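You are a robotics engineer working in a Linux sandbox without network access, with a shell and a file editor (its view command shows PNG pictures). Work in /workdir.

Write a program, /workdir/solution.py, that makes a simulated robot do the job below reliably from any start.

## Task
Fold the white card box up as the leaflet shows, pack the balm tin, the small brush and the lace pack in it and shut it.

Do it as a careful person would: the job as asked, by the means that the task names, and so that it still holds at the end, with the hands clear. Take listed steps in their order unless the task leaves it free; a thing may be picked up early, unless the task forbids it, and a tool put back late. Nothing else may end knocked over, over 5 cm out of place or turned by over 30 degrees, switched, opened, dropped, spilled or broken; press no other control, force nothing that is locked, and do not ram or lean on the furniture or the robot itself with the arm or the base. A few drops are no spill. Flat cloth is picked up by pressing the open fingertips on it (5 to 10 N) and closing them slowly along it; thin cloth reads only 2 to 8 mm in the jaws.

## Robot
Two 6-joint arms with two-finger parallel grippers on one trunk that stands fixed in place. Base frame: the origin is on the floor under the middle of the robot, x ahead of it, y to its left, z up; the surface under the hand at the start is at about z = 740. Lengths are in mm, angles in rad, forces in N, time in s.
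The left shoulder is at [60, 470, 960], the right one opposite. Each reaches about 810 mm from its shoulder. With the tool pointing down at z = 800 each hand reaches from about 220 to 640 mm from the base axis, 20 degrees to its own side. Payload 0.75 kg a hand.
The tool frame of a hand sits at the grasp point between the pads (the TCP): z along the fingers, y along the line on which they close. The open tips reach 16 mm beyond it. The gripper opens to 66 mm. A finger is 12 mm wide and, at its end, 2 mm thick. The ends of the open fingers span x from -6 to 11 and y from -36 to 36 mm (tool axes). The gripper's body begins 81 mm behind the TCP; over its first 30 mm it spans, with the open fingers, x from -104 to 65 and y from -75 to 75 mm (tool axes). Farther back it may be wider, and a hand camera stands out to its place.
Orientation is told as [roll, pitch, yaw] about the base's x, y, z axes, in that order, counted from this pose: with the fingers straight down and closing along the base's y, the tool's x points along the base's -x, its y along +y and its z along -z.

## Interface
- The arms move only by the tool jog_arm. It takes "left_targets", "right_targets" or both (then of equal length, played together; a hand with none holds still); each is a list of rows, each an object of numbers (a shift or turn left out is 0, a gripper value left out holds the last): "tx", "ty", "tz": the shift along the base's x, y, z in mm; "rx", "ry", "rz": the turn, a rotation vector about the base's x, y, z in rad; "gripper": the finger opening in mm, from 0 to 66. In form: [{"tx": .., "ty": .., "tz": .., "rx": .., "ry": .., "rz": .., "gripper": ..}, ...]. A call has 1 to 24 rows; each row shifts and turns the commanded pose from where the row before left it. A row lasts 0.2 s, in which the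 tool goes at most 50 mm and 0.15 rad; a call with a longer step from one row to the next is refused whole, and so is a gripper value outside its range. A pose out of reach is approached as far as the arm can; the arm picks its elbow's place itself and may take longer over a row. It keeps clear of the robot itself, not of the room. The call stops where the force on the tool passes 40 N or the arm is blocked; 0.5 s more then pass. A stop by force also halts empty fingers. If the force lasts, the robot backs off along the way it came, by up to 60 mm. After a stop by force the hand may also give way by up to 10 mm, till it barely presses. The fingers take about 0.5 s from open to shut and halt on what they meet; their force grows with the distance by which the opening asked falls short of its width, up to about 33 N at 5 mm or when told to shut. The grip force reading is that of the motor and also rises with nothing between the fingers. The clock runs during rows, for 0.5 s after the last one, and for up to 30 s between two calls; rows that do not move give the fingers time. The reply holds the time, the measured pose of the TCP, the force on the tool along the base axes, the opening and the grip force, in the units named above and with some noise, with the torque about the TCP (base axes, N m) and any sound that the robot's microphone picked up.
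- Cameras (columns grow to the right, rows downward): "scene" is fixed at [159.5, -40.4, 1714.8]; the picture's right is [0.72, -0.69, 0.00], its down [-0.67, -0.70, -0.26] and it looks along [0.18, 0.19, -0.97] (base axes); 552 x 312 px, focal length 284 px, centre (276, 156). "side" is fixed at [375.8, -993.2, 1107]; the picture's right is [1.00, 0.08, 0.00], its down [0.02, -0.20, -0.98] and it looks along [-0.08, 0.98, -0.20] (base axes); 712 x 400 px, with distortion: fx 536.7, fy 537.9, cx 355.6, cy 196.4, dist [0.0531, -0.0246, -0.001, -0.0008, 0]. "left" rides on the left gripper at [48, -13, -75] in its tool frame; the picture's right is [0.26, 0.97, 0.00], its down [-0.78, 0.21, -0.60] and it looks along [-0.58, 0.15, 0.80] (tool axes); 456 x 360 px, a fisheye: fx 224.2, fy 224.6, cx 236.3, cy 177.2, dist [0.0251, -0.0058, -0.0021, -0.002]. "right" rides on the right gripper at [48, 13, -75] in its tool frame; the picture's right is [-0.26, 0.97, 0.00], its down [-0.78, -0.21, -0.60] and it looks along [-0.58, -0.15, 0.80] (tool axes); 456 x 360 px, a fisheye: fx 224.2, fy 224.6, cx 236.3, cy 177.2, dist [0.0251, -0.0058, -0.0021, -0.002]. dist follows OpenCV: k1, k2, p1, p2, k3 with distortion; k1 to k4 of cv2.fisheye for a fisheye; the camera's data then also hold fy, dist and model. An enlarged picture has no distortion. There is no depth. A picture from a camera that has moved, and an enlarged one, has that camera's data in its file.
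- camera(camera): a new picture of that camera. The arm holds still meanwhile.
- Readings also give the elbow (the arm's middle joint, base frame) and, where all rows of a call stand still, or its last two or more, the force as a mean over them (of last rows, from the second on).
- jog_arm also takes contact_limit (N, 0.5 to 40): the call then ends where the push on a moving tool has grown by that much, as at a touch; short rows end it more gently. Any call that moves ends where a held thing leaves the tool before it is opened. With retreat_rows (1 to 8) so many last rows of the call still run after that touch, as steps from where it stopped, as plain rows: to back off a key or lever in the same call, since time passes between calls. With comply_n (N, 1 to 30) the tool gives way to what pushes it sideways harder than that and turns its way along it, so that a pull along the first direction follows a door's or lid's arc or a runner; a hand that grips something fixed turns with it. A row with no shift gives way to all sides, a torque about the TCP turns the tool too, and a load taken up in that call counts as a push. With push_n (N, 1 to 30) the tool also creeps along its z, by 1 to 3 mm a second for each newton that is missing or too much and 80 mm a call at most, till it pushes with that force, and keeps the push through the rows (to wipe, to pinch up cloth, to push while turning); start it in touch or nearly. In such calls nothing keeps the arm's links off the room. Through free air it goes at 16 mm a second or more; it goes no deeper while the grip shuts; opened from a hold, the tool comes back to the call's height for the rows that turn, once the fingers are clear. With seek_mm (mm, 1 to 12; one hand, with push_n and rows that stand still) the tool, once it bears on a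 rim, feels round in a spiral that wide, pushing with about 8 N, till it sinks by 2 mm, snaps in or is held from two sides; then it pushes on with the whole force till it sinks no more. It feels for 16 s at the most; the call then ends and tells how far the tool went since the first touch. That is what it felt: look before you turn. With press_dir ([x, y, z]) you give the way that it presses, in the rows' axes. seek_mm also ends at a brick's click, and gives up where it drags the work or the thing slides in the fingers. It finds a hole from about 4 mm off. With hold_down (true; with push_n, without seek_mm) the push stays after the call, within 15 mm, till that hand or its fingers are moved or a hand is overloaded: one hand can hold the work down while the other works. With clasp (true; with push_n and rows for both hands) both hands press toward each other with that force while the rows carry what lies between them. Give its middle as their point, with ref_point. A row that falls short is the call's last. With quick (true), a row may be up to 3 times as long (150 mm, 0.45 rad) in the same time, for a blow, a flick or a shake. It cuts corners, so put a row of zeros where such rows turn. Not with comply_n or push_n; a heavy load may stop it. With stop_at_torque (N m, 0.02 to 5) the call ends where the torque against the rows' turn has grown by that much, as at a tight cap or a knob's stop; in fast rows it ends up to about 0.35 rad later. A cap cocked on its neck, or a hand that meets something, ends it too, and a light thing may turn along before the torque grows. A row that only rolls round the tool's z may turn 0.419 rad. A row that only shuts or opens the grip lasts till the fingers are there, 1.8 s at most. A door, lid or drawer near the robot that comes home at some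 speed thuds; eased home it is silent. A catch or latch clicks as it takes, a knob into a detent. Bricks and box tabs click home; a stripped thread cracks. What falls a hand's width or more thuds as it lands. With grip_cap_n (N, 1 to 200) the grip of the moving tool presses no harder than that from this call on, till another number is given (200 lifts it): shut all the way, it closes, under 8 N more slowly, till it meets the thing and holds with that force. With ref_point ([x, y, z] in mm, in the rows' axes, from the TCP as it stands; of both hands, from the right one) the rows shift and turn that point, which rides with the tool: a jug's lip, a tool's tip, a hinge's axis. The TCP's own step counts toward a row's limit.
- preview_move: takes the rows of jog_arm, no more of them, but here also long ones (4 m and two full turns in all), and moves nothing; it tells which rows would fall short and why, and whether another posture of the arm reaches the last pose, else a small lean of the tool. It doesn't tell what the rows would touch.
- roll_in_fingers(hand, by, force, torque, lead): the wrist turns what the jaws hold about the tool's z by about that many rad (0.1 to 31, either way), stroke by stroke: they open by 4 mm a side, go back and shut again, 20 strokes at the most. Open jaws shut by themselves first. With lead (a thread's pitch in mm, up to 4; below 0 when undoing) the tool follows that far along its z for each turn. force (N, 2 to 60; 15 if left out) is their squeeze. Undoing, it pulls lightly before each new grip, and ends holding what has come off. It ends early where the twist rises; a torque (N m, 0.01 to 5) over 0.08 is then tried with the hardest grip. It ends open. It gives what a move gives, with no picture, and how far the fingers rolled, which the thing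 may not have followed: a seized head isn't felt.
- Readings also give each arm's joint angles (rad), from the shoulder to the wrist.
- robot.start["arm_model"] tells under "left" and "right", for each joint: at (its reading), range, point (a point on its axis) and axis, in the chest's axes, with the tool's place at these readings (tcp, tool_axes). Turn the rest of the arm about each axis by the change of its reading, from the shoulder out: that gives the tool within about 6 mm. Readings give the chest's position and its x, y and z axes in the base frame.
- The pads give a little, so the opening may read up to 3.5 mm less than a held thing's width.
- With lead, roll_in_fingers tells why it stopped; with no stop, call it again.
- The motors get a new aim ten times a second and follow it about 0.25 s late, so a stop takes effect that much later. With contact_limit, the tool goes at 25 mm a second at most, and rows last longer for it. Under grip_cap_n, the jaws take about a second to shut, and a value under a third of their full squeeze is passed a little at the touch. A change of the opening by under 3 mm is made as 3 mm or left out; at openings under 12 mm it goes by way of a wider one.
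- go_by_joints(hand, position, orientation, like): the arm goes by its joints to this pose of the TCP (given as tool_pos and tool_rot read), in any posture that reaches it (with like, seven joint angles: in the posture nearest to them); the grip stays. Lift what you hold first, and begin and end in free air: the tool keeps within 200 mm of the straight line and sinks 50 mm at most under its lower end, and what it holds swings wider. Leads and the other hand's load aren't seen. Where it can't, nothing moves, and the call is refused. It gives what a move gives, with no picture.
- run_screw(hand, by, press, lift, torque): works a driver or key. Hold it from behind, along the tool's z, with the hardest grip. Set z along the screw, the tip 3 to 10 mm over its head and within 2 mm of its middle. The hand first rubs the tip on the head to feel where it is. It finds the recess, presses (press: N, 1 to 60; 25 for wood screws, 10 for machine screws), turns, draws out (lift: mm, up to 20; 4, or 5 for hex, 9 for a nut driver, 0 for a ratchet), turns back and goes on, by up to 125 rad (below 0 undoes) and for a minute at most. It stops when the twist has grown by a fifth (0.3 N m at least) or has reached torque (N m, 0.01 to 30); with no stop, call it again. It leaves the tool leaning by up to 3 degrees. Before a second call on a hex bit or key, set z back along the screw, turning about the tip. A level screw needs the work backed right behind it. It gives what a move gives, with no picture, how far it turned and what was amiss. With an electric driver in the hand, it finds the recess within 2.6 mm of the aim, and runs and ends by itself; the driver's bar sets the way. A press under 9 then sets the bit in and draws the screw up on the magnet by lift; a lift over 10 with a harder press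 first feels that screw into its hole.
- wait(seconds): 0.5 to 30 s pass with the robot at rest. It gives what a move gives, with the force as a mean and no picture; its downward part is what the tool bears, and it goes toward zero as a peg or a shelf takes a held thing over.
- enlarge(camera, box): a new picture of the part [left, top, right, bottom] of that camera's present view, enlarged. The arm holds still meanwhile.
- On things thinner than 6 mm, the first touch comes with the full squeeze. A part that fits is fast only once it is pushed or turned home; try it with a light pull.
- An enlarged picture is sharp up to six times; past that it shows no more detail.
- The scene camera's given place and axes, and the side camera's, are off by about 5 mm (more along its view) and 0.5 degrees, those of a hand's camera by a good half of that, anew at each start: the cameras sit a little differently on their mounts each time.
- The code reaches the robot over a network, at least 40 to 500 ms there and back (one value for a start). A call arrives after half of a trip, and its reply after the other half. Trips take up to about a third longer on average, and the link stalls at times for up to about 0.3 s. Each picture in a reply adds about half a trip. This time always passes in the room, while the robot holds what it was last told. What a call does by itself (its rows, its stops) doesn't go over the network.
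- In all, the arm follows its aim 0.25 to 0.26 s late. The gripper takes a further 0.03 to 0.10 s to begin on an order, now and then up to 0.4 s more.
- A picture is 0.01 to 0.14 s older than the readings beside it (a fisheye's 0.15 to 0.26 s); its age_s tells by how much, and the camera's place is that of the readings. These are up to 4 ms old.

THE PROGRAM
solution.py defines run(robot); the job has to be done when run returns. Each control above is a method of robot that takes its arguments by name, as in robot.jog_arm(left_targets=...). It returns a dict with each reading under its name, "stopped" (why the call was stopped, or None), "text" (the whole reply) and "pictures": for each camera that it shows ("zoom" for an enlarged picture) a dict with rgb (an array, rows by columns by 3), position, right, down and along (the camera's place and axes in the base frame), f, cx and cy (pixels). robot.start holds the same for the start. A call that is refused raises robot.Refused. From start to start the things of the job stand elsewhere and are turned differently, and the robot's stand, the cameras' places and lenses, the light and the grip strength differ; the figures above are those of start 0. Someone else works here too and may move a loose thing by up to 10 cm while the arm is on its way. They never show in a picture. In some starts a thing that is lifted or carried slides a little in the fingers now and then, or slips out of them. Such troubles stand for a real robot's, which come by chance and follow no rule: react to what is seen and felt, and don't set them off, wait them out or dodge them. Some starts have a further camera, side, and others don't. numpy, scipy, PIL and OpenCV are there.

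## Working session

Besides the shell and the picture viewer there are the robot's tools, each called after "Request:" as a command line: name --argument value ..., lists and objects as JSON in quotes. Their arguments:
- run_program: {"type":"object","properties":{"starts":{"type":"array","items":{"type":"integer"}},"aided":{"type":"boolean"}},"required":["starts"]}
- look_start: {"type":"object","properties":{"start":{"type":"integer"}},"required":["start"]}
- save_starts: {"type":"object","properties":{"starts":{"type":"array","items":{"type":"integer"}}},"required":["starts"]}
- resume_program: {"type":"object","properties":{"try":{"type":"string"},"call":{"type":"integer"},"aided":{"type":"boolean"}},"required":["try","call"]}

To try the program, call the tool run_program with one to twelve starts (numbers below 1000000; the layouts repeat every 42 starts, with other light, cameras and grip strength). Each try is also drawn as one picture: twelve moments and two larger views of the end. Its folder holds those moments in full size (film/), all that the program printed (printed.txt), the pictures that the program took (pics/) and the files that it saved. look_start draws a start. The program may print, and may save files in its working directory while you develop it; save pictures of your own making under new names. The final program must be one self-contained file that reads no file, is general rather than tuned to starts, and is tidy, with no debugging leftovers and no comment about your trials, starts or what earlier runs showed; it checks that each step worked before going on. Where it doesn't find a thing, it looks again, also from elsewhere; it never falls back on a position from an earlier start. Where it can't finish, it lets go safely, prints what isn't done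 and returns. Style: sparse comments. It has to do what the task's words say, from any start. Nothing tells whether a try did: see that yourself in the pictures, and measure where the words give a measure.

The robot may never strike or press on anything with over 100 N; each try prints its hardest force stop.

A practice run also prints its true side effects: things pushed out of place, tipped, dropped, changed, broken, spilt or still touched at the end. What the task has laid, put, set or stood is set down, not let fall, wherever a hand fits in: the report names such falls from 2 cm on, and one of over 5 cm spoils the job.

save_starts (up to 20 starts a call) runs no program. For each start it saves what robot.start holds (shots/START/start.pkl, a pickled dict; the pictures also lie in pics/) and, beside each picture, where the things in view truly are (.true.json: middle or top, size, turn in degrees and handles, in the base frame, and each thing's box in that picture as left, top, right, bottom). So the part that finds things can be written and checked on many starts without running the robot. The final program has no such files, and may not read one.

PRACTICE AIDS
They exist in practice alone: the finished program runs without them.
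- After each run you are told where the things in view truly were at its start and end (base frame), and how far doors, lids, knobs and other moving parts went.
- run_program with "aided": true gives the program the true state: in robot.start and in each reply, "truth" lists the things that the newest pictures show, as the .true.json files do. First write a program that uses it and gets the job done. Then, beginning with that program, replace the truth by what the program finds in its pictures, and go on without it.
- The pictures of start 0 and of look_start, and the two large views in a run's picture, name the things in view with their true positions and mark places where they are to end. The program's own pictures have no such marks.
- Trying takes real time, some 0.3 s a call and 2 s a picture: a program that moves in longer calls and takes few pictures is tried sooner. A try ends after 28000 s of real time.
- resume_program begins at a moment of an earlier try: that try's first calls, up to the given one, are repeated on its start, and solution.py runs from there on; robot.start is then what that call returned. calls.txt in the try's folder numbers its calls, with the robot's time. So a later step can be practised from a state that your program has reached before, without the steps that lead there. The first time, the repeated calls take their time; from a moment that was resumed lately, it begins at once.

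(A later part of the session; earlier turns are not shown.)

Request:
run_program --starts '[30,15,18,19,23,24,25,26,27,29,31,32]' --aided true

```text
start 30: the program ran to its end; ended at 2814 s after 1968 calls; force stops 8, the hardest at 40 N; side effects: none; picture: runs/061_start30/film.png
truly, at the start (base frame, mm): white card box middle [391.0, 187.0, 741.0], turned -25.0 degrees; balm tin middle [354.0, -151.0, 750.0], turned 71.0 degrees; white card box inside top [392.0, 188.0, 743.0], turned -25.0 degrees; small brush middle [450.0, -90.0, 750.0], turned 88.0 degrees; lace pack middle [599.0, -55.0, 749.0], turned -54.0 degrees; white card box back wall middle [432.0, 274.0, 741.0], turned to -0.0 degrees (shut 90.0, open 0.0); white card box left back ear middle [327.0, 323.0, 741.0], turned to 0.0 degrees (shut 90.0, open 0.0); white card box left side middle [286.0, 236.0, 741.0], turned to 0.0 degrees (shut 90.0, open 0.0); blue cream dauber middle [370.0, -285.0, 769.0], turned -90.0 degrees; white card box lid middle [471.0, 356.0, 741.0], turned to 0.0 degrees (shut 90.0, open 0.0); white card box right back ear middle [537.0, 224.0, 741.0], turned to 0.0 degrees (shut 90.0, open 0.0); white card box inner wall middle [326.0, 50.0, 741.0], turned to -0.0 degrees (shut 90.0, open 0.0); white card box right side middle [496.0, 137.0, 741.0], turned to 0.0 degrees (shut 90.0, open 0.0); white card box front wall middle [350.0, 100.0, 741.0], turned to -0.0 degrees (shut 90.0, open 0.0); white card box left lid wing middle [377.0, 404.0, 741.0], turned to 0.0 degrees (shut 90.0, open 0.0); black cream dauber middle [445.0, -285.0, 769.0], turned -90.0 degrees
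truly, at the end (base frame, mm): white card box middle [362.0, -14.0, 741.0], turned 1.0 degrees; balm tin middle [407.0, 2.0, 753.0], turned -178.0 degrees; white card box inside top [362.0, -12.0, 743.0], turned 1.0 degrees; small brush middle [340.0, -39.0, 753.0], turned 3.0 degrees; lace pack middle [330.0, 12.0, 752.0], turned 1.0 degrees; brown cream jar middle [370.0, -355.0, 760.0], turned -90.0 degrees; blue cream dauber middle [370.0, -285.0, 769.0], turned -90.0 degrees; white cream jar middle [445.0, -355.0, 760.0], turned -90.0 degrees; black cream dauber middle [445.0, -285.0, 769.0], turned -90.0 degrees; black cream jar middle [520.0, -355.0, 760.0], turned -90.0 degrees
truly, parts that move: white card box back wall turns from 90 (shut) to 0 (open) degrees: -0 at the start, -1.4 to 90.5 on the way, 87.4 at the end; white card box left back ear turns from 90 (shut) to 0 (open) degrees: 0 at the start, -15.7 to 168.1 on the way, 89.4 at the end; white card box left side turns from 90 (shut) to 0 (open) degrees: 0 at the start, 0 to 141.9 on the way, 89.4 at the end; white card box lid turns from 90 (shut) to 0 (open) degrees: 0 at the start, -0.4 to 93 on the way, 92.7 at the end; white card box right back ear turns from 90 (shut) to 0 (open) degrees: 0 at the start, -3.3 to 168.6 on the way, 89.4 at the end; white card box inner wall turns from 90 (shut) to 0 (open) degrees: -0 at the start, -2.3 to 125.7 on the way, 96.7 at the end; white card box right side turns from 90 (shut) to 0 (open) degrees: 0 at the start, 0 to 136.1 on the way, 89.5 at the end; white card box front wall turns from 90 (shut) to 0 (open) degrees: -0 at the start, -0.6 to 92.3 on the way, 89.5 at the end
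The box is folded, packed and shut.

start 15: the program ran to its end; ended at 2211 s after 1954 calls; force stops 5, the hardest at 40 N; side effects: none; picture: runs/061_start15/film.png
truly, at the start (base frame, mm): white card box middle [483.0, 199.0, 741.0], turned 0.0 degrees; balm tin middle [421.0, -41.0, 750.0], turned 120.0 degrees; white card box inside top [483.0, 200.0, 743.0], turned 0.0 degrees; small brush middle [523.0, -121.0, 750.0], turned -177.0 degrees; lace pack middle [348.0, 9.0, 749.0], turned -96.0 degrees; white card box left side middle [367.0, 198.0, 741.0], turned to 0.0 degrees (shut 90.0, open 0.0); white card box left front ear middle [367.0, 101.0, 741.0], turned to -0.0 degrees (shut 90.0, open 0.0); white card box left back ear middle [367.0, 294.0, 741.0], turned to 0.0 degrees (shut 90.0, open 0.0); white card box front wall middle [483.0, 102.0, 741.0], turned to -0.0 degrees (shut 90.0, open 0.0); white card box wall top middle [483.0, 74.0, 741.0], turned to -0.0 degrees (shut 90.0, open 0.0); white card box back wall middle [483.0, 295.0, 741.0], turned to -0.0 degrees (shut 90.0, open 0.0); white card box inner wall middle [483.0, 47.0, 741.0], turned to -0.0 degrees (shut 90.0, open 0.0); white card box left lid wing middle [377.0, 389.0, 741.0], turned to 0.0 degrees (shut 90.0, open 0.0); white card box right side middle [599.0, 199.0, 741.0], turned to 0.0 degrees (shut 90.0, open 0.0); white card box lid middle [483.0, 386.0, 741.0], turned to -0.0 degrees (shut 90.0, open 0.0); white card box right front ear middle [599.0, 101.0, 741.0], turned to -0.0 degrees (shut 90.0, open 0.0)
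truly, at the end (base frame, mm): white card box middle [375.0, 10.0, 741.0], turned -7.0 degrees; balm tin middle [430.0, 19.0, 753.0], turned 132.0 degrees; white card box inside top [376.0, 12.0, 743.0], turned -7.0 degrees; small brush middle [341.0, -12.0, 753.0], turned 172.0 degrees; lace pack middle [348.0, 38.0, 752.0], turned -7.0 degrees; brown cream jar middle [420.0, -355.0, 760.0], turned -90.0 degrees; blue cream dauber middle [420.0, -285.0, 769.0], turned -90.0 degrees; white cream jar middle [495.0, -355.0, 760.0], turned -90.0 degrees
truly, parts that move: white card box left side turns from 90 (shut) to 0 (open) degrees: 0 at the start, 0 to 143.4 on the way, 89.6 at the end; white card box left front ear turns from 90 (shut) to 0 (open) degrees: -0 at the start, -19.7 to 167.9 on the way, 89.6 at the end; white card box left back ear turns from 90 (shut) to 0 (open) degrees: 0 at the start, -19.6 to 169.2 on the way, 89.5 at the end; white card box front wall turns from 90 (shut) to 0 (open) degrees: -0 at the start, -0.6 to 91 on the way, 89.5 at the end; white card box wall top turns from 90 (shut) to 0 (open) degrees: -0 at the start, -2.6 to 86 on the way, 81.9 at the end; white card box back wall turns from 90 (shut) to 0 (open) degrees: -0 at the start, -1.1 to 90.6 on the way, 87.6 at the end; white card box inner wall turns from 90 (shut) to 0 (open) degrees: -0 at the start, -2.9 to 122.1 on the way, 97.2 at the end; white card box left lid wing turns from 90 (shut) to 0 (open) degrees: 0 at the start, 0 to 172 on the way, 94.7 at the end
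The box is folded, packed and shut.

start 18: the program ran to its end; ended at 2095 s after 1825 calls; force stops 5, the hardest at 40 N; side effects: none; picture: runs/061_start18/film.png
truly, at the start (base frame, mm): white card box middle [349.0, 212.0, 741.0], turned -16.0 degrees; balm tin middle [337.0, -216.0, 750.0], turned -45.0 degrees; white card box inside top [349.0, 214.0, 743.0], turned -16.0 degrees; small brush middle [417.0, -40.0, 750.0], turned -135.0 degrees; lace pack middle [291.0, -45.0, 749.0], turned -10.0 degrees; white card box back wall middle [375.0, 305.0, 741.0], turned to -0.0 degrees (shut 90.0, open 0.0); white card box right back ear middle [487.0, 273.0, 741.0], turned to 0.0 degrees (shut 90.0, open 0.0); white card box right lid wing middle [502.0, 366.0, 741.0], turned to 0.0 degrees (shut 90.0, open 0.0); white card box lid middle [400.0, 392.0, 741.0], turned to -0.0 degrees (shut 90.0, open 0.0); white card box right side middle [461.0, 180.0, 741.0], turned to 0.0 degrees (shut 90.0, open 0.0); white card box lid flap middle [423.0, 475.0, 741.0], turned to 0.0 degrees (shut 90.0, open 0.0); white card box left lid wing middle [299.0, 424.0, 741.0], turned to 0.0 degrees (shut 90.0, open 0.0); white card box left back ear middle [263.0, 335.0, 741.0], turned to 0.0 degrees (shut 90.0, open 0.0); white card box left side middle [237.0, 243.0, 741.0], turned to 0.0 degrees (shut 90.0, open 0.0); white card box front wall middle [323.0, 119.0, 741.0], turned to -0.0 degrees (shut 90.0, open 0.0); white card box right front ear middle [434.0, 87.0, 741.0], turned to -0.0 degrees (shut 90.0, open 0.0)
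truly, at the end (base frame, mm): white card box middle [378.0, -19.0, 741.0], turned 0.0 degrees; balm tin middle [427.0, -6.0, 753.0], turned 161.0 degrees; white card box inside top [378.0, -18.0, 743.0], turned 0.0 degrees; small brush middle [351.0, -47.0, 753.0], turned -180.0 degrees; lace pack middle [346.0, 3.0, 752.0], turned -180.0 degrees; brown cream jar middle [320.0, -355.0, 760.0], turned -90.0 degrees; white cream jar middle [395.0, -355.0, 760.0], turned -90.0 degrees; blue cream dauber middle [320.0, -285.0, 769.0], turned -90.0 degrees; black cream dauber middle [395.0, -285.0, 769.0], turned -90.0 degrees; black cream jar middle [470.0, -355.0, 760.0], turned -90.0 degrees; white cream dauber middle [470.0, -285.0, 769.0], turned -90.0 degrees
truly, parts that move: white card box back wall turns from 90 (shut) to 0 (open) degrees: -0 at the start, -0.9 to 90.5 on the way, 87.5 at the end; white card box right back ear turns from 90 (shut) to 0 (open) degrees: 0 at the start, -8.9 to 169.4 on the way, 89.7 at the end; white card box right lid wing turns from 90 (shut) to 0 (open) degrees: 0 at the start, 0 to 161.9 on the way, 88.9 at the end; white card box lid turns from 90 (shut) to 0 (open) degrees: -0 at the start, -0.2 to 94 on the way, 94 at the end; white card box right side turns from 90 (shut) to 0 (open) degrees: 0 at the start, 0 to 139 on the way, 89.5 at the end; white card box lid flap turns from 90 (shut) to 0 (open) degrees: 0 at the start, 0 to 126.8 on the way, 85.7 at the end; white card box left lid wing turns from 90 (shut) to 0 (open) degrees: 0 at the start, 0 to 171.3 on the way, 92.6 at the end; white card box left back ear turns from 90 (shut) to 0 (open) degrees: 0 at the start, -16.2 to 168.4 on the way, 89.7 at the end
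The box is folded, packed and shut.

start 19: the program ran to its end; ended at 2825 s after 1818 calls; force stops 6, the hardest at 40 N; side effects: none; picture: runs/061_start19/film.png
truly, at the start (base frame, mm): white card box middle [358.0, 263.0, 741.0], turned 19.0 degrees; balm tin middle [285.0, 69.0, 750.0], turned -24.0 degrees; white card box inside top [357.0, 264.0, 743.0], turned 19.0 degrees; small brush middle [454.0, -112.0, 750.0], turned -37.0 degrees; lace pack middle [383.0, 0.0, 749.0], turned -119.0 degrees; white card box back wall middle [327.0, 354.0, 741.0], turned to 0.0 degrees (shut 90.0, open 0.0); white card box left front ear middle [279.0, 133.0, 741.0], turned to -0.0 degrees (shut 90.0, open 0.0); white card box right back ear middle [437.0, 391.0, 741.0], turned to 0.0 degrees (shut 90.0, open 0.0); white card box right side middle [468.0, 300.0, 741.0], turned to 0.0 degrees (shut 90.0, open 0.0); white card box left back ear middle [217.0, 317.0, 741.0], turned to 0.0 degrees (shut 90.0, open 0.0); white card box left side middle [248.0, 226.0, 741.0], turned to 0.0 degrees (shut 90.0, open 0.0); white card box lid middle [298.0, 440.0, 741.0], turned to 0.0 degrees (shut 90.0, open 0.0); white card box front wall middle [389.0, 172.0, 741.0], turned to -0.0 degrees (shut 90.0, open 0.0); white card box inner wall middle [406.0, 119.0, 741.0], turned to 0.0 degrees (shut 90.0, open 0.0); white card box wall top middle [397.0, 145.0, 741.0], turned to 0.0 degrees (shut 90.0, open 0.0); white card box right lid wing middle [397.0, 477.0, 741.0], turned to 0.0 degrees (shut 90.0, open 0.0)
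truly, at the end (base frame, mm): white card box middle [333.0, 45.0, 741.0], turned 1.0 degrees; balm tin middle [387.0, 59.0, 753.0], turned -68.0 degrees; white card box inside top [333.0, 47.0, 743.0], turned 1.0 degrees; small brush middle [308.0, 23.0, 753.0], turned 4.0 degrees; lace pack middle [301.0, 71.0, 752.0], turned -179.0 degrees; brown cream jar middle [320.0, -355.0, 760.0], turned -90.0 degrees; white cream jar middle [395.0, -355.0, 760.0], turned -90.0 degrees; blue cream dauber middle [320.0, -285.0, 769.0], turned -90.0 degrees; black cream dauber middle [395.0, -285.0, 769.0], turned -90.0 degrees; black cream jar middle [470.0, -355.0, 760.0], turned -90.0 degrees; white cream dauber middle [470.0, -285.0, 769.0], turned -90.0 degrees
truly, parts that move: white card box back wall turns from 90 (shut) to 0 (open) degrees: 0 at the start, -1.1 to 90.5 on the way, 89.7 at the end; white card box left front ear turns from 90 (shut) to 0 (open) degrees: -0 at the start, -10.2 to 169.5 on the way, 89.6 at the end; white card box right back ear turns from 90 (shut) to 0 (open) degrees: 0 at the start, -4.2 to 168.6 on the way, 89.6 at the end; white card box right side turns from 90 (shut) to 0 (open) degrees: 0 at the start, 0 to 136.6 on the way, 89.4 at the end; white card box left back ear turns from 90 (shut) to 0 (open) degrees: 0 at the start, -10.2 to 168.7 on the way, 89.8 at the end; white card box left side turns from 90 (shut) to 0 (open) degrees: 0 at the start, 0 to 139.7 on the way, 89.4 at the end; white card box lid turns from 90 (shut) to 0 (open) degrees: 0 at the start, -0.2 to 92 on the way, 92 at the end; white card box front wall turns from 90 (shut) to 0 (open) degrees: -0 at the start, -0.4 to 90.9 on the way, 89.6 at the end
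The box is folded, packed and shut.

start 23: the program ran to its end; ended at 2283 s after 1649 calls; force stops 5, the hardest at 41 N; side effects: none; picture: runs/061_start23/film.png
truly, at the start (base frame, mm): white card box middle [464.0, 240.0, 741.0], turned -7.0 degrees; balm tin middle [566.0, -67.0, 750.0], turned -90.0 degrees; white card box inside top [464.0, 241.0, 743.0], turned -7.0 degrees; small brush middle [434.0, -81.0, 750.0], turned 76.0 degrees; lace pack middle [497.0, 19.0, 749.0], turned 166.0 degrees; white card box left side middle [348.0, 254.0, 741.0], turned to 0.0 degrees (shut 90.0, open 0.0); white card box left front ear middle [337.0, 157.0, 741.0], turned to -0.0 degrees (shut 90.0, open 0.0); white card box front wall middle [452.0, 144.0, 741.0], turned to -0.0 degrees (shut 90.0, open 0.0); white card box wall top middle [449.0, 116.0, 741.0], turned to -0.0 degrees (shut 90.0, open 0.0); white card box inner wall middle [445.0, 89.0, 741.0], turned to -0.0 degrees (shut 90.0, open 0.0); white card box left back ear middle [360.0, 349.0, 741.0], turned to 0.0 degrees (shut 90.0, open 0.0); white card box back wall middle [476.0, 335.0, 741.0], turned to -0.0 degrees (shut 90.0, open 0.0); white card box right side middle [579.0, 225.0, 741.0], turned to 0.0 degrees (shut 90.0, open 0.0); white card box right front ear middle [567.0, 129.0, 741.0], turned to -0.0 degrees (shut 90.0, open 0.0); blue cream dauber middle [320.0, -285.0, 769.0], turned -90.0 degrees; white card box left lid wing middle [382.0, 441.0, 741.0], turned to 0.0 degrees (shut 90.0, open 0.0)
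truly, at the end (base frame, mm): white card box middle [370.0, -24.0, 741.0], turned -2.0 degrees; balm tin middle [422.0, -13.0, 753.0], turned -139.0 degrees; white card box inside top [370.0, -22.0, 743.0], turned -2.0 degrees; small brush middle [338.0, -49.0, 753.0], turned -3.0 degrees; lace pack middle [341.0, 0.0, 752.0], turned -1.0 degrees; brown cream jar middle [320.0, -355.0, 760.0], turned -90.0 degrees; white cream jar middle [395.0, -355.0, 760.0], turned -90.0 degrees; blue cream dauber middle [320.0, -285.0, 769.0], turned -90.0 degrees; black cream dauber middle [395.0, -285.0, 769.0], turned -90.0 degrees; black cream jar middle [470.0, -355.0, 760.0], turned -90.0 degrees; white cream dauber middle [470.0, -285.0, 769.0], turned -90.0 degrees
truly, parts that move: white card box left side turns from 90 (shut) to 0 (open) degrees: 0 at the start, 0 to 142.6 on the way, 89.3 at the end; white card box left front ear turns from 90 (shut) to 0 (open) degrees: -0 at the start, -17.6 to 166.3 on the way, 89.6 at the end; white card box front wall turns from 90 (shut) to 0 (open) degrees: -0 at the start, -0.5 to 92.7 on the way, 89.6 at the end; white card box wall top turns from 90 (shut) to 0 (open) degrees: -0 at the start, -2.6 to 81.6 on the way, 77.4 at the end; white card box inner wall turns from 90 (shut) to 0 (open) degrees: -0 at the start, -0.3 to 124.6 on the way, 101.6 at the end; white card box left back ear turns from 90 (shut) to 0 (open) degrees: 0 at the start, -17.6 to 166 on the way, 89.8 at the end; white card box back wall turns from 90 (shut) to 0 (open) degrees: -0 at the start, -1 to 90.5 on the way, 90.3 at the end; white card box right side turns from 90 (shut) to 0 (open) degrees: 0 at the start, 0 to 135 on the way, 89.3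 at the end
The box is folded, packed and shut.

start 24: the program ran to its end; ended at 2865 s after 2052 calls; force stops 6, the hardest at 40 N; side effects: none; picture: runs/061_start24/film.png
truly, at the start (base frame, mm): white card box middle [411.0, 201.0, 741.0], turned 10.0 degrees; balm tin middle [316.0, -35.0, 750.0], turned 11.0 degrees; white card box inside top [411.0, 202.0, 743.0], turned 10.0 degrees; small brush middle [537.0, -30.0, 750.0], turned -133.0 degrees; lace pack middle [462.0, -158.0, 749.0], turned 104.0 degrees; white card box front wall middle [428.0, 106.0, 741.0], turned to -0.0 degrees (shut 90.0, open 0.0); white card box left side middle [297.0, 180.0, 741.0], turned to 0.0 degrees (shut 90.0, open 0.0); white card box wall top middle [433.0, 78.0, 741.0], turned to -0.0 degrees (shut 90.0, open 0.0); white card box left front ear middle [314.0, 84.0, 741.0], turned to -0.0 degrees (shut 90.0, open 0.0); white card box back wall middle [394.0, 295.0, 741.0], turned to -0.0 degrees (shut 90.0, open 0.0); white card box inner wall middle [438.0, 51.0, 741.0], turned to 0.0 degrees (shut 90.0, open 0.0); white card box left back ear middle [280.0, 275.0, 741.0], turned to 0.0 degrees (shut 90.0, open 0.0); white card box right side middle [526.0, 221.0, 741.0], turned to 0.0 degrees (shut 90.0, open 0.0); white card box right front ear middle [542.0, 125.0, 741.0], turned to -0.0 degrees (shut 90.0, open 0.0); blue cream dauber middle [370.0, -285.0, 769.0], turned -90.0 degrees; white card box right back ear middle [509.0, 315.0, 741.0], turned to 0.0 degrees (shut 90.0, open 0.0)
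truly, at the end (base frame, mm): white card box middle [347.0, -14.0, 741.0], turned -9.0 degrees; balm tin middle [404.0, 1.0, 753.0], turned 42.0 degrees; white card box inside top [348.0, -12.0, 743.0], turned -9.0 degrees; small brush middle [325.0, -24.0, 753.0], turned -180.0 degrees; lace pack middle [324.0, 21.0, 752.0], turned -8.0 degrees; brown cream jar middle [370.0, -355.0, 760.0], turned -90.0 degrees; blue cream dauber middle [370.0, -285.0, 769.0], turned -90.0 degrees; white cream jar middle [445.0, -355.0, 760.0], turned -90.0 degrees; black cream dauber middle [445.0, -285.0, 769.0], turned -90.0 degrees
truly, parts that move: white card box front wall turns from 90 (shut) to 0 (open) degrees: -0 at the start, -0.5 to 94.5 on the way, 89.6 at the end; white card box left side turns from 90 (shut) to 0 (open) degrees: 0 at the start, 0 to 140.3 on the way, 89.5 at the end; white card box wall top turns from 90 (shut) to 0 (open) degrees: -0 at the start, -2.5 to 80.3 on the way, 75.9 at the end; white card box left front ear turns from 90 (shut) to 0 (open) degrees: -0 at the start, -11.4 to 168.7 on the way, 89.6 at the end; white card box back wall turns from 90 (shut) to 0 (open) degrees: -0 at the start, -1.2 to 90.5 on the way, 87.6 at the end; white card box inner wall turns from 90 (shut) to 0 (open) degrees: 0 at the start, -1.6 to 126.9 on the way, 103 at the end; white card box left back ear turns from 90 (shut) to 0 (open) degrees: 0 at the start, -11.4 to 168.3 on the way, 89.8 at the end; white card box right side turns from 90 (shut) to 0 (open) degrees: 0 at the start, 0 to 137.2 on the way, 89.5 at the end
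The box is folded, packed and shut.

start 25: the program ran to its end; ended at 2374 s after 1937 calls; force stops 3, the hardest at 40 N; side effects: none; picture: runs/061_start25/film.png
truly, at the start (base frame, mm): white card box middle [394.0, 262.0, 741.0], turned 27.0 degrees; balm tin middle [345.0, -80.0, 750.0], turned -159.0 degrees; white card box inside top [393.0, 263.0, 743.0], turned 27.0 degrees; small brush middle [324.0, -194.0, 750.0], turned -95.0 degrees; lace pack middle [443.0, -40.0, 749.0], turned -84.0 degrees; blue cream dauber middle [320.0, -285.0, 769.0], turned -90.0 degrees; black cream dauber middle [395.0, -285.0, 769.0], turned -90.0 degrees; white cream dauber middle [470.0, -285.0, 769.0], turned -90.0 degrees; white card box left front ear middle [336.0, 122.0, 741.0], turned to -0.0 degrees (shut 90.0, open 0.0); white card box left side middle [291.0, 208.0, 741.0], turned to -0.0 degrees (shut 90.0, open 0.0); brown cream jar middle [320.0, -355.0, 760.0], turned -90.0 degrees; white card box left back ear middle [247.0, 293.0, 741.0], turned to 0.0 degrees (shut 90.0, open 0.0); white cream jar middle [395.0, -355.0, 760.0], turned -90.0 degrees; white card box back wall middle [350.0, 347.0, 741.0], turned to 0.0 degrees (shut 90.0, open 0.0); white card box inner wall middle [464.0, 127.0, 741.0], turned to 0.0 degrees (shut 90.0, open 0.0); brown cream dauber middle [545.0, -285.0, 769.0], turned -90.0 degrees
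truly, at the end (base frame, mm): white card box middle [366.0, -15.0, 741.0], turned -1.0 degrees; balm tin middle [417.0, 0.0, 753.0], turned 161.0 degrees; white card box inside top [367.0, -13.0, 743.0], turned -1.0 degrees; small brush middle [344.0, -36.0, 753.0], turned 0.0 degrees; lace pack middle [335.0, 11.0, 752.0], turned 179.0 degrees; brown cream jar middle [320.0, -355.0, 760.0], turned -90.0 degrees; white cream jar middle [395.0, -355.0, 760.0], turned -90.0 degrees; blue cream dauber middle [320.0, -285.0, 769.0], turned -90.0 degrees; black cream dauber middle [395.0, -285.0, 769.0], turned -90.0 degrees; black cream jar middle [470.0, -355.0, 760.0], turned -90.0 degrees; white cream dauber middle [470.0, -285.0, 769.0], turned -90.0 degrees
truly, parts that move: white card box left front ear turns from 90 (shut) to 0 (open) degrees: -0 at the start, -20.1 to 166.3 on the way, 89.6 at the end; white card box left side turns from 90 (shut) to 0 (open) degrees: -0 at the start, -0 to 143.5 on the way, 89.3 at the end; white card box left back ear turns from 90 (shut) to 0 (open) degrees: 0 at the start, -20 to 165.5 on the way, 89.5 at the end; white card box back wall turns from 90 (shut) to 0 (open) degrees: 0 at the start, -1 to 90.5 on the way, 89.3 at the end; white card box inner wall turns from 90 (shut) to 0 (open) degrees: 0 at the start, -0.3 to 125.1 on the way, 96 at the end; white card box wall top turns from 90 (shut) to 0 (open) degrees: 0 at the start, -2.3 to 87.3 on the way, 83.1 at the end; white card box front wall turns from 90 (shut) to 0 (open) degrees: -0 at the start, -0.2 to 90.6 on the way, 89.4 at the end; white card box lid flap turns from 90 (shut) to 0 (open) degrees: 0 at the start, 0 to 124.8 on the way, 88 at the end
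The box is folded, packed and shut.

start 26: the program ran to its end; ended at 2646 s after 1959 calls; force stops 6, the hardest at 40 N; side effects: none; picture: runs/061_start26/film.png
truly, at the start (base frame, mm): white card box middle [433.0, 271.0, 741.0], turned 9.0 degrees; balm tin middle [335.0, 2.0, 750.0], turned -6.0 degrees; white card box inside top [433.0, 272.0, 743.0], turned 9.0 degrees; small brush middle [524.0, 29.0, 750.0], turned -111.0 degrees; lace pack middle [412.0, -7.0, 749.0], turned 104.0 degrees; white card box inner wall middle [456.0, 121.0, 741.0], turned to 0.0 degrees (shut 90.0, open 0.0); white card box left front ear middle [333.0, 157.0, 741.0], turned to -0.0 degrees (shut 90.0, open 0.0); white card box left side middle [318.0, 253.0, 741.0], turned to 0.0 degrees (shut 90.0, open 0.0); white card box back wall middle [419.0, 366.0, 741.0], turned to -0.0 degrees (shut 90.0, open 0.0); white card box wall top middle [452.0, 148.0, 741.0], turned to -0.0 degrees (shut 90.0, open 0.0); white card box left back ear middle [304.0, 348.0, 741.0], turned to 0.0 degrees (shut 90.0, open 0.0); blue cream dauber middle [370.0, -285.0, 769.0], turned -90.0 degrees; white card box front wall middle [448.0, 176.0, 741.0], turned to -0.0 degrees (shut 90.0, open 0.0); black cream dauber middle [445.0, -285.0, 769.0], turned -90.0 degrees; white card box right side middle [548.0, 288.0, 741.0], turned to 0.0 degrees (shut 90.0, open 0.0); white card box lid middle [405.0, 456.0, 741.0], turned to 0.0 degrees (shut 90.0, open 0.0)
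truly, at the end (base frame, mm): white card box middle [318.0, 22.0, 741.0], turned 3.0 degrees; balm tin middle [372.0, 55.0, 753.0], turned -152.0 degrees; white card box inside top [318.0, 24.0, 743.0], turned 3.0 degrees; small brush middle [306.0, 15.0, 753.0], turned -171.0 degrees; lace pack middle [285.0, 62.0, 752.0], turned -170.0 degrees; brown cream jar middle [370.0, -355.0, 760.0], turned -90.0 degrees; blue cream dauber middle [370.0, -285.0, 769.0], turned -90.0 degrees; white cream jar middle [445.0, -355.0, 760.0], turned -90.0 degrees; black cream dauber middle [445.0, -285.0, 769.0], turned -90.0 degrees
truly, parts that move: white card box inner wall turns from 90 (shut) to 0 (open) degrees: 0 at the start, -2.1 to 127.9 on the way, 89.1 at the end; white card box left front ear turns from 90 (shut) to 0 (open) degrees: -0 at the start, -19.4 to 169.7 on the way, 89.6 at the end; white card box left side turns from 90 (shut) to 0 (open) degrees: 0 at the start, 0 to 143.4 on the way, 89.7 at the end; white card box back wall turns from 90 (shut) to 0 (open) degrees: -0 at the start, -1.1 to 90.5 on the way, 87.5 at the end; white card box wall top turns from 90 (shut) to 0 (open) degrees: -0 at the start, -2.4 to 95 on the way, 90 at the end; white card box left back ear turns from 90 (shut) to 0 (open) degrees: 0 at the start, -19.3 to 165.3 on the way, 89.4 at the end; white card box front wall turns from 90 (shut) to 0 (open) degrees: -0 at the start, -0.3 to 90.7 on the way, 89.4 at the end; white card box right side turns from 90 (shut) to 0 (open) degrees: 0 at the start, 0 to 137.1 on the way, 89.6 at the end
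The box is folded, packed and shut.

start 27: the program ran to its end; ended at 2390 s after 1761 calls; force stops 2, the hardest at 42 N; side effects: none; picture: runs/061_start27/film.png
truly, at the start (base frame, mm): white card box middle [480.0, 230.0, 741.0], turned -10.0 degrees; balm tin middle [277.0, -13.0, 750.0], turned -161.0 degrees; white card box inside top [480.0, 232.0, 743.0], turned -10.0 degrees; small brush middle [400.0, -73.0, 750.0], turned 96.0 degrees; lace pack middle [467.0, -194.0, 749.0], turned -7.0 degrees; blue cream dauber middle [320.0, -285.0, 769.0], turned -90.0 degrees; black cream dauber middle [395.0, -285.0, 769.0], turned -90.0 degrees; white card box left side middle [366.0, 251.0, 741.0], turned to 0.0 degrees (shut 90.0, open 0.0); white card box left front ear middle [348.0, 155.0, 741.0], turned to -0.0 degrees (shut 90.0, open 0.0); white cream dauber middle [470.0, -285.0, 769.0], turned -90.0 degrees; white card box left back ear middle [383.0, 345.0, 741.0], turned to 0.0 degrees (shut 90.0, open 0.0); white card box front wall middle [463.0, 135.0, 741.0], turned to -0.0 degrees (shut 90.0, open 0.0); brown cream jar middle [320.0, -355.0, 760.0], turned -90.0 degrees; white card box inner wall middle [453.0, 81.0, 741.0], turned to -0.0 degrees (shut 90.0, open 0.0); white card box wall top middle [458.0, 108.0, 741.0], turned to -0.0 degrees (shut 90.0, open 0.0); white cream jar middle [395.0, -355.0, 760.0], turned -90.0 degrees
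truly, at the end (base frame, mm): white card box middle [369.0, -13.0, 741.0], turned 1.0 degrees; balm tin middle [419.0, 8.0, 753.0], turned 69.0 degrees; white card box inside top [369.0, -11.0, 743.0], turned 1.0 degrees; small brush middle [345.0, -33.0, 753.0], turned 3.0 degrees; lace pack middle [338.0, 17.0, 752.0], turned 2.0 degrees; brown cream jar middle [320.0, -355.0, 760.0], turned -90.0 degrees; white cream jar middle [395.0, -355.0, 760.0], turned -90.0 degrees; blue cream dauber middle [320.0, -285.0, 769.0], turned -90.0 degrees; black cream dauber middle [395.0, -285.0, 769.0], turned -90.0 degrees; black cream jar middle [470.0, -355.0, 760.0], turned -90.0 degrees; white cream dauber middle [470.0, -285.0, 769.0], turned -90.0 degrees
truly, parts that move: white card box left side turns from 90 (shut) to 0 (open) degrees: 0 at the start, 0 to 143.3 on the way, 89.3 at the end; white card box left front ear turns from 90 (shut) to 0 (open) degrees: -0 at the start, -19.6 to 167.2 on the way, 89.6 at the end; white card box left back ear turns from 90 (shut) to 0 (open) degrees: 0 at the start, -19.6 to 164.1 on the way, 89.5 at the end; white card box front wall turns from 90 (shut) to 0 (open) degrees: -0 at the start, -0.4 to 92.7 on the way, 89.6 at the end; white card box inner wall turns from 90 (shut) to 0 (open) degrees: -0 at the start, -2.2 to 126.7 on the way, 103.7 at the end; white card box wall top turns from 90 (shut) to 0 (open) degrees: -0 at the start, -2.5 to 80.5 on the way, 75.2 at the end; white card box left lid wing turns from 90 (shut) to 0 (open) degrees: 0 at the start, 0 to 172 on the way, 94.8 at the end; white card box lid turns from 90 (shut) to 0 (open) degrees: -0 at the start, -0.4 to 92.7 on the way, 92.7 at the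 end
The box is folded, packed and shut.

start 29: the program ran to its end; ended at 2347 s after 2027 calls; force stops 4, the hardest at 40 N; side effects: none; picture: runs/061_start29/film.png
truly, at the start (base frame, mm): white card box middle [483.0, 239.0, 741.0], turned -4.0 degrees; balm tin middle [374.0, -26.0, 750.0], turned 108.0 degrees; white card box inside top [484.0, 241.0, 743.0], turned -4.0 degrees; small brush middle [515.0, -126.0, 750.0], turned -56.0 degrees; lace pack middle [501.0, -20.0, 749.0], turned 9.0 degrees; white card box left side middle [368.0, 248.0, 741.0], turned to 0.0 degrees (shut 90.0, open 0.0); white card box left front ear middle [361.0, 150.0, 741.0], turned to -0.0 degrees (shut 90.0, open 0.0); white card box left back ear middle [375.0, 343.0, 741.0], turned to 0.0 degrees (shut 90.0, open 0.0); white card box front wall middle [476.0, 143.0, 741.0], turned to -0.0 degrees (shut 90.0, open 0.0); white card box wall top middle [474.0, 115.0, 741.0], turned to -0.0 degrees (shut 90.0, open 0.0); blue cream dauber middle [370.0, -235.0, 769.0], turned -90.0 degrees; white card box inner wall middle [472.0, 88.0, 741.0], turned to 0.0 degrees (shut 90.0, open 0.0); white card box back wall middle [491.0, 335.0, 741.0], turned to -0.0 degrees (shut 90.0, open 0.0); black cream dauber middle [445.0, -235.0, 769.0], turned -90.0 degrees; white card box left lid wing middle [392.0, 437.0, 741.0], turned to 0.0 degrees (shut 90.0, open 0.0); brown cream jar middle [370.0, -305.0, 760.0], turned -90.0 degrees
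truly, at the end (base frame, mm): white card box middle [368.0, -5.0, 741.0], turned -1.0 degrees; balm tin middle [417.0, 6.0, 753.0], turned 126.0 degrees; white card box inside top [368.0, -4.0, 743.0], turned -1.0 degrees; small brush middle [340.0, -36.0, 753.0], turned -179.0 degrees; lace pack middle [342.0, 21.0, 752.0], turned 178.0 degrees; brown cream jar middle [370.0, -305.0, 760.0], turned -90.0 degrees; white cream jar middle [445.0, -305.0, 760.0], turned -90.0 degrees; blue cream dauber middle [370.0, -235.0, 769.0], turned -90.0 degrees
truly, parts that move: white card box left side turns from 90 (shut) to 0 (open) degrees: 0 at the start, 0 to 140.6 on the way, 89.5 at the end; white card box left front ear turns from 90 (shut) to 0 (open) degrees: -0 at the start, -12.6 to 167.8 on the way, 89.6 at the end; white card box left back ear turns from 90 (shut) to 0 (open) degrees: 0 at the start, -12.6 to 168.8 on the way, 89.5 at the end; white card box front wall turns from 90 (shut) to 0 (open) degrees: -0 at the start, -0.8 to 90.8 on the way, 89.5 at the end; white card box wall top turns from 90 (shut) to 0 (open) degrees: -0 at the start, -2.4 to 87.6 on the way, 82.6 at the end; white card box inner wall turns from 90 (shut) to 0 (open) degrees: 0 at the start, -3.3 to 123.2 on the way, 96.5 at the end; white card box back wall turns from 90 (shut) to 0 (open) degrees: -0 at the start, -1 to 90.6 on the way, 87.5 at the end; white card box left lid wing turns from 90 (shut) to 0 (open) degrees: 0 at the start, 0 to 170.7 on the way, 92.7 at the end
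The box is folded, packed and shut.

start 31: the program ran to its end; ended at 2461 s after 1981 calls; force stops 2, the hardest at 40 N; side effects: none; picture: runs/061_start31/film.png
truly, at the start (base frame, mm): white card box middle [440.0, 354.0, 741.0], turned 21.0 degrees; balm tin middle [368.0, 51.0, 750.0], turned 139.0 degrees; white card box inside top [439.0, 355.0, 743.0], turned 21.0 degrees; small brush middle [363.0, -115.0, 750.0], turned -74.0 degrees; lace pack middle [480.0, -75.0, 749.0], turned 71.0 degrees; white card box left side middle [331.0, 312.0, 741.0], turned to 0.0 degrees (shut 90.0, open 0.0); white card box left front ear middle [366.0, 221.0, 741.0], turned to -0.0 degrees (shut 90.0, open 0.0); white card box front wall middle [474.0, 264.0, 741.0], turned to -0.0 degrees (shut 90.0, open 0.0); white card box wall top middle [484.0, 238.0, 741.0], turned to -0.0 degrees (shut 90.0, open 0.0); white card box inner wall middle [494.0, 212.0, 741.0], turned to 0.0 degrees (shut 90.0, open 0.0); white card box left back ear middle [297.0, 402.0, 741.0], turned to 0.0 degrees (shut 90.0, open 0.0); white card box back wall middle [405.0, 444.0, 741.0], turned to -0.0 degrees (shut 90.0, open 0.0); blue cream dauber middle [270.0, -235.0, 769.0], turned -90.0 degrees; black cream dauber middle [345.0, -235.0, 769.0], turned -90.0 degrees; white card box right side middle [548.0, 395.0, 741.0], turned to 0.0 degrees (shut 90.0, open 0.0); white card box right front ear middle [583.0, 304.0, 741.0], turned to -0.0 degrees (shut 90.0, open 0.0)
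truly, at the end (base frame, mm): white card box middle [392.0, 9.0, 741.0], turned -7.0 degrees; balm tin middle [440.0, 20.0, 753.0], turned 113.0 degrees; white card box inside top [392.0, 11.0, 743.0], turned -7.0 degrees; small brush middle [361.0, -14.0, 753.0], turned -7.0 degrees; lace pack middle [363.0, 39.0, 752.0], turned -6.0 degrees; brown cream jar middle [270.0, -305.0, 760.0], turned -90.0 degrees; white cream jar middle [345.0, -305.0, 760.0], turned -90.0 degrees; black cream jar middle [420.0, -305.0, 760.0], turned -90.0 degrees; blue cream dauber middle [270.0, -235.0, 769.0], turned -90.0 degrees; black cream dauber middle [345.0, -235.0, 769.0], turned -90.0 degrees
truly, parts that move: white card box left side turns from 90 (shut) to 0 (open) degrees: 0 at the start, 0 to 140.5 on the way, 89.4 at the end; white card box left front ear turns from 90 (shut) to 0 (open) degrees: -0 at the start, -10.9 to 167.7 on the way, 89.6 at the end; white card box front wall turns from 90 (shut) to 0 (open) degrees: -0 at the start, -0.4 to 92.8 on the way, 89.5 at the end; white card box wall top turns from 90 (shut) to 0 (open) degrees: -0 at the start, -2.7 to 82.6 on the way, 79 at the end; white card box inner wall turns from 90 (shut) to 0 (open) degrees: 0 at the start, -2 to 125.6 on the way, 100 at the end; white card box left back ear turns from 90 (shut) to 0 (open) degrees: 0 at the start, -10.9 to 166.1 on the way, 89.4 at the end; white card box back wall turns from 90 (shut) to 0 (open) degrees: -0 at the start, -0.8 to 90.5 on the way, 87.5 at the end; white card box right side turns from 90 (shut) to 0 (open) degrees: 0 at the start, 0 to 138 on the way, 89.3 at the end
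The box is folded, packed and shut.

start 32: the program ran to its end; ended at 2503 s after 1984 calls; force stops 3, the hardest at 40 N; side effects: none; picture: runs/061_start32/film.png
truly, at the start (base frame, mm): white card box middle [385.0, 196.0, 741.0], turned -24.0 degrees; balm tin middle [291.0, -48.0, 750.0], turned -68.0 degrees; white card box inside top [386.0, 197.0, 743.0], turned -24.0 degrees; small brush middle [389.0, -66.0, 750.0], turned 82.0 degrees; lace pack middle [560.0, -17.0, 749.0], turned -176.0 degrees; white card box lid middle [461.0, 367.0, 741.0], turned to -0.0 degrees (shut 90.0, open 0.0); white card box back wall middle [424.0, 284.0, 741.0], turned to -0.0 degrees (shut 90.0, open 0.0); white card box right lid wing middle [558.0, 327.0, 741.0], turned to 0.0 degrees (shut 90.0, open 0.0); white card box right back ear middle [530.0, 236.0, 741.0], turned to 0.0 degrees (shut 90.0, open 0.0); white card box lid flap middle [496.0, 446.0, 741.0], turned to 0.0 degrees (shut 90.0, open 0.0); white card box left lid wing middle [366.0, 412.0, 741.0], turned to 0.0 degrees (shut 90.0, open 0.0); white card box left back ear middle [318.0, 330.0, 741.0], turned to 0.0 degrees (shut 90.0, open 0.0); box leaflet middle [722.0, 287.0, 873.0], turned -105.0 degrees; white card box right side middle [491.0, 149.0, 741.0], turned to 0.0 degrees (shut 90.0, open 0.0); white card box left side middle [279.0, 243.0, 741.0], turned to 0.0 degrees (shut 90.0, open 0.0); blue cream dauber middle [320.0, -285.0, 769.0], turned -90.0 degrees
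truly, at the end (base frame, mm): white card box middle [365.0, -22.0, 741.0], turned -2.0 degrees; white card box inside top [365.0, -20.0, 743.0], turned -2.0 degrees; small brush middle [341.0, -44.0, 753.0], turned 4.0 degrees; lace pack middle [335.0, 8.0, 752.0], turned -180.0 degrees; brown cream jar middle [320.0, -355.0, 760.0], turned -90.0 degrees; white cream jar middle [395.0, -355.0, 760.0], turned -90.0 degrees; blue cream dauber middle [320.0, -285.0, 769.0], turned -90.0 degrees; black cream dauber middle [395.0, -285.0, 769.0], turned -90.0 degrees; black cream jar middle [470.0, -355.0, 760.0], turned -90.0 degrees; white cream dauber middle [470.0, -285.0, 769.0], turned -90.0 degrees
truly, parts that move: white card box lid turns from 90 (shut) to 0 (open) degrees: -0 at the start, -0.4 to 93.9 on the way, 93.9 at the end; white card box back wall turns from 90 (shut) to 0 (open) degrees: -0 at the start, -0.7 to 90.5 on the way, 87.5 at the end; white card box right lid wing turns from 90 (shut) to 0 (open) degrees: 0 at the start, 0 to 163.6 on the way, 89.8 at the end; white card box right back ear turns from 90 (shut) to 0 (open) degrees: 0 at the start, -7 to 168 on the way, 89.4 at the end; white card box lid flap turns from 90 (shut) to 0 (open) degrees: 0 at the start, 0 to 126.2 on the way, 85.8 at the end; white card box left lid wing turns from 90 (shut) to 0 (open) degrees: 0 at the start, 0 to 172 on the way, 94.3 at the end; white card box left back ear turns from 90 (shut) to 0 (open) degrees: 0 at the start, -20.9 to 166 on the way, 89.4 at the end; white card box right side turns from 90 (shut) to 0 (open) degrees: 0 at the start, 0 to 137.9 on the way, 89.5 at the end
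The box is folded, packed and shut.
```

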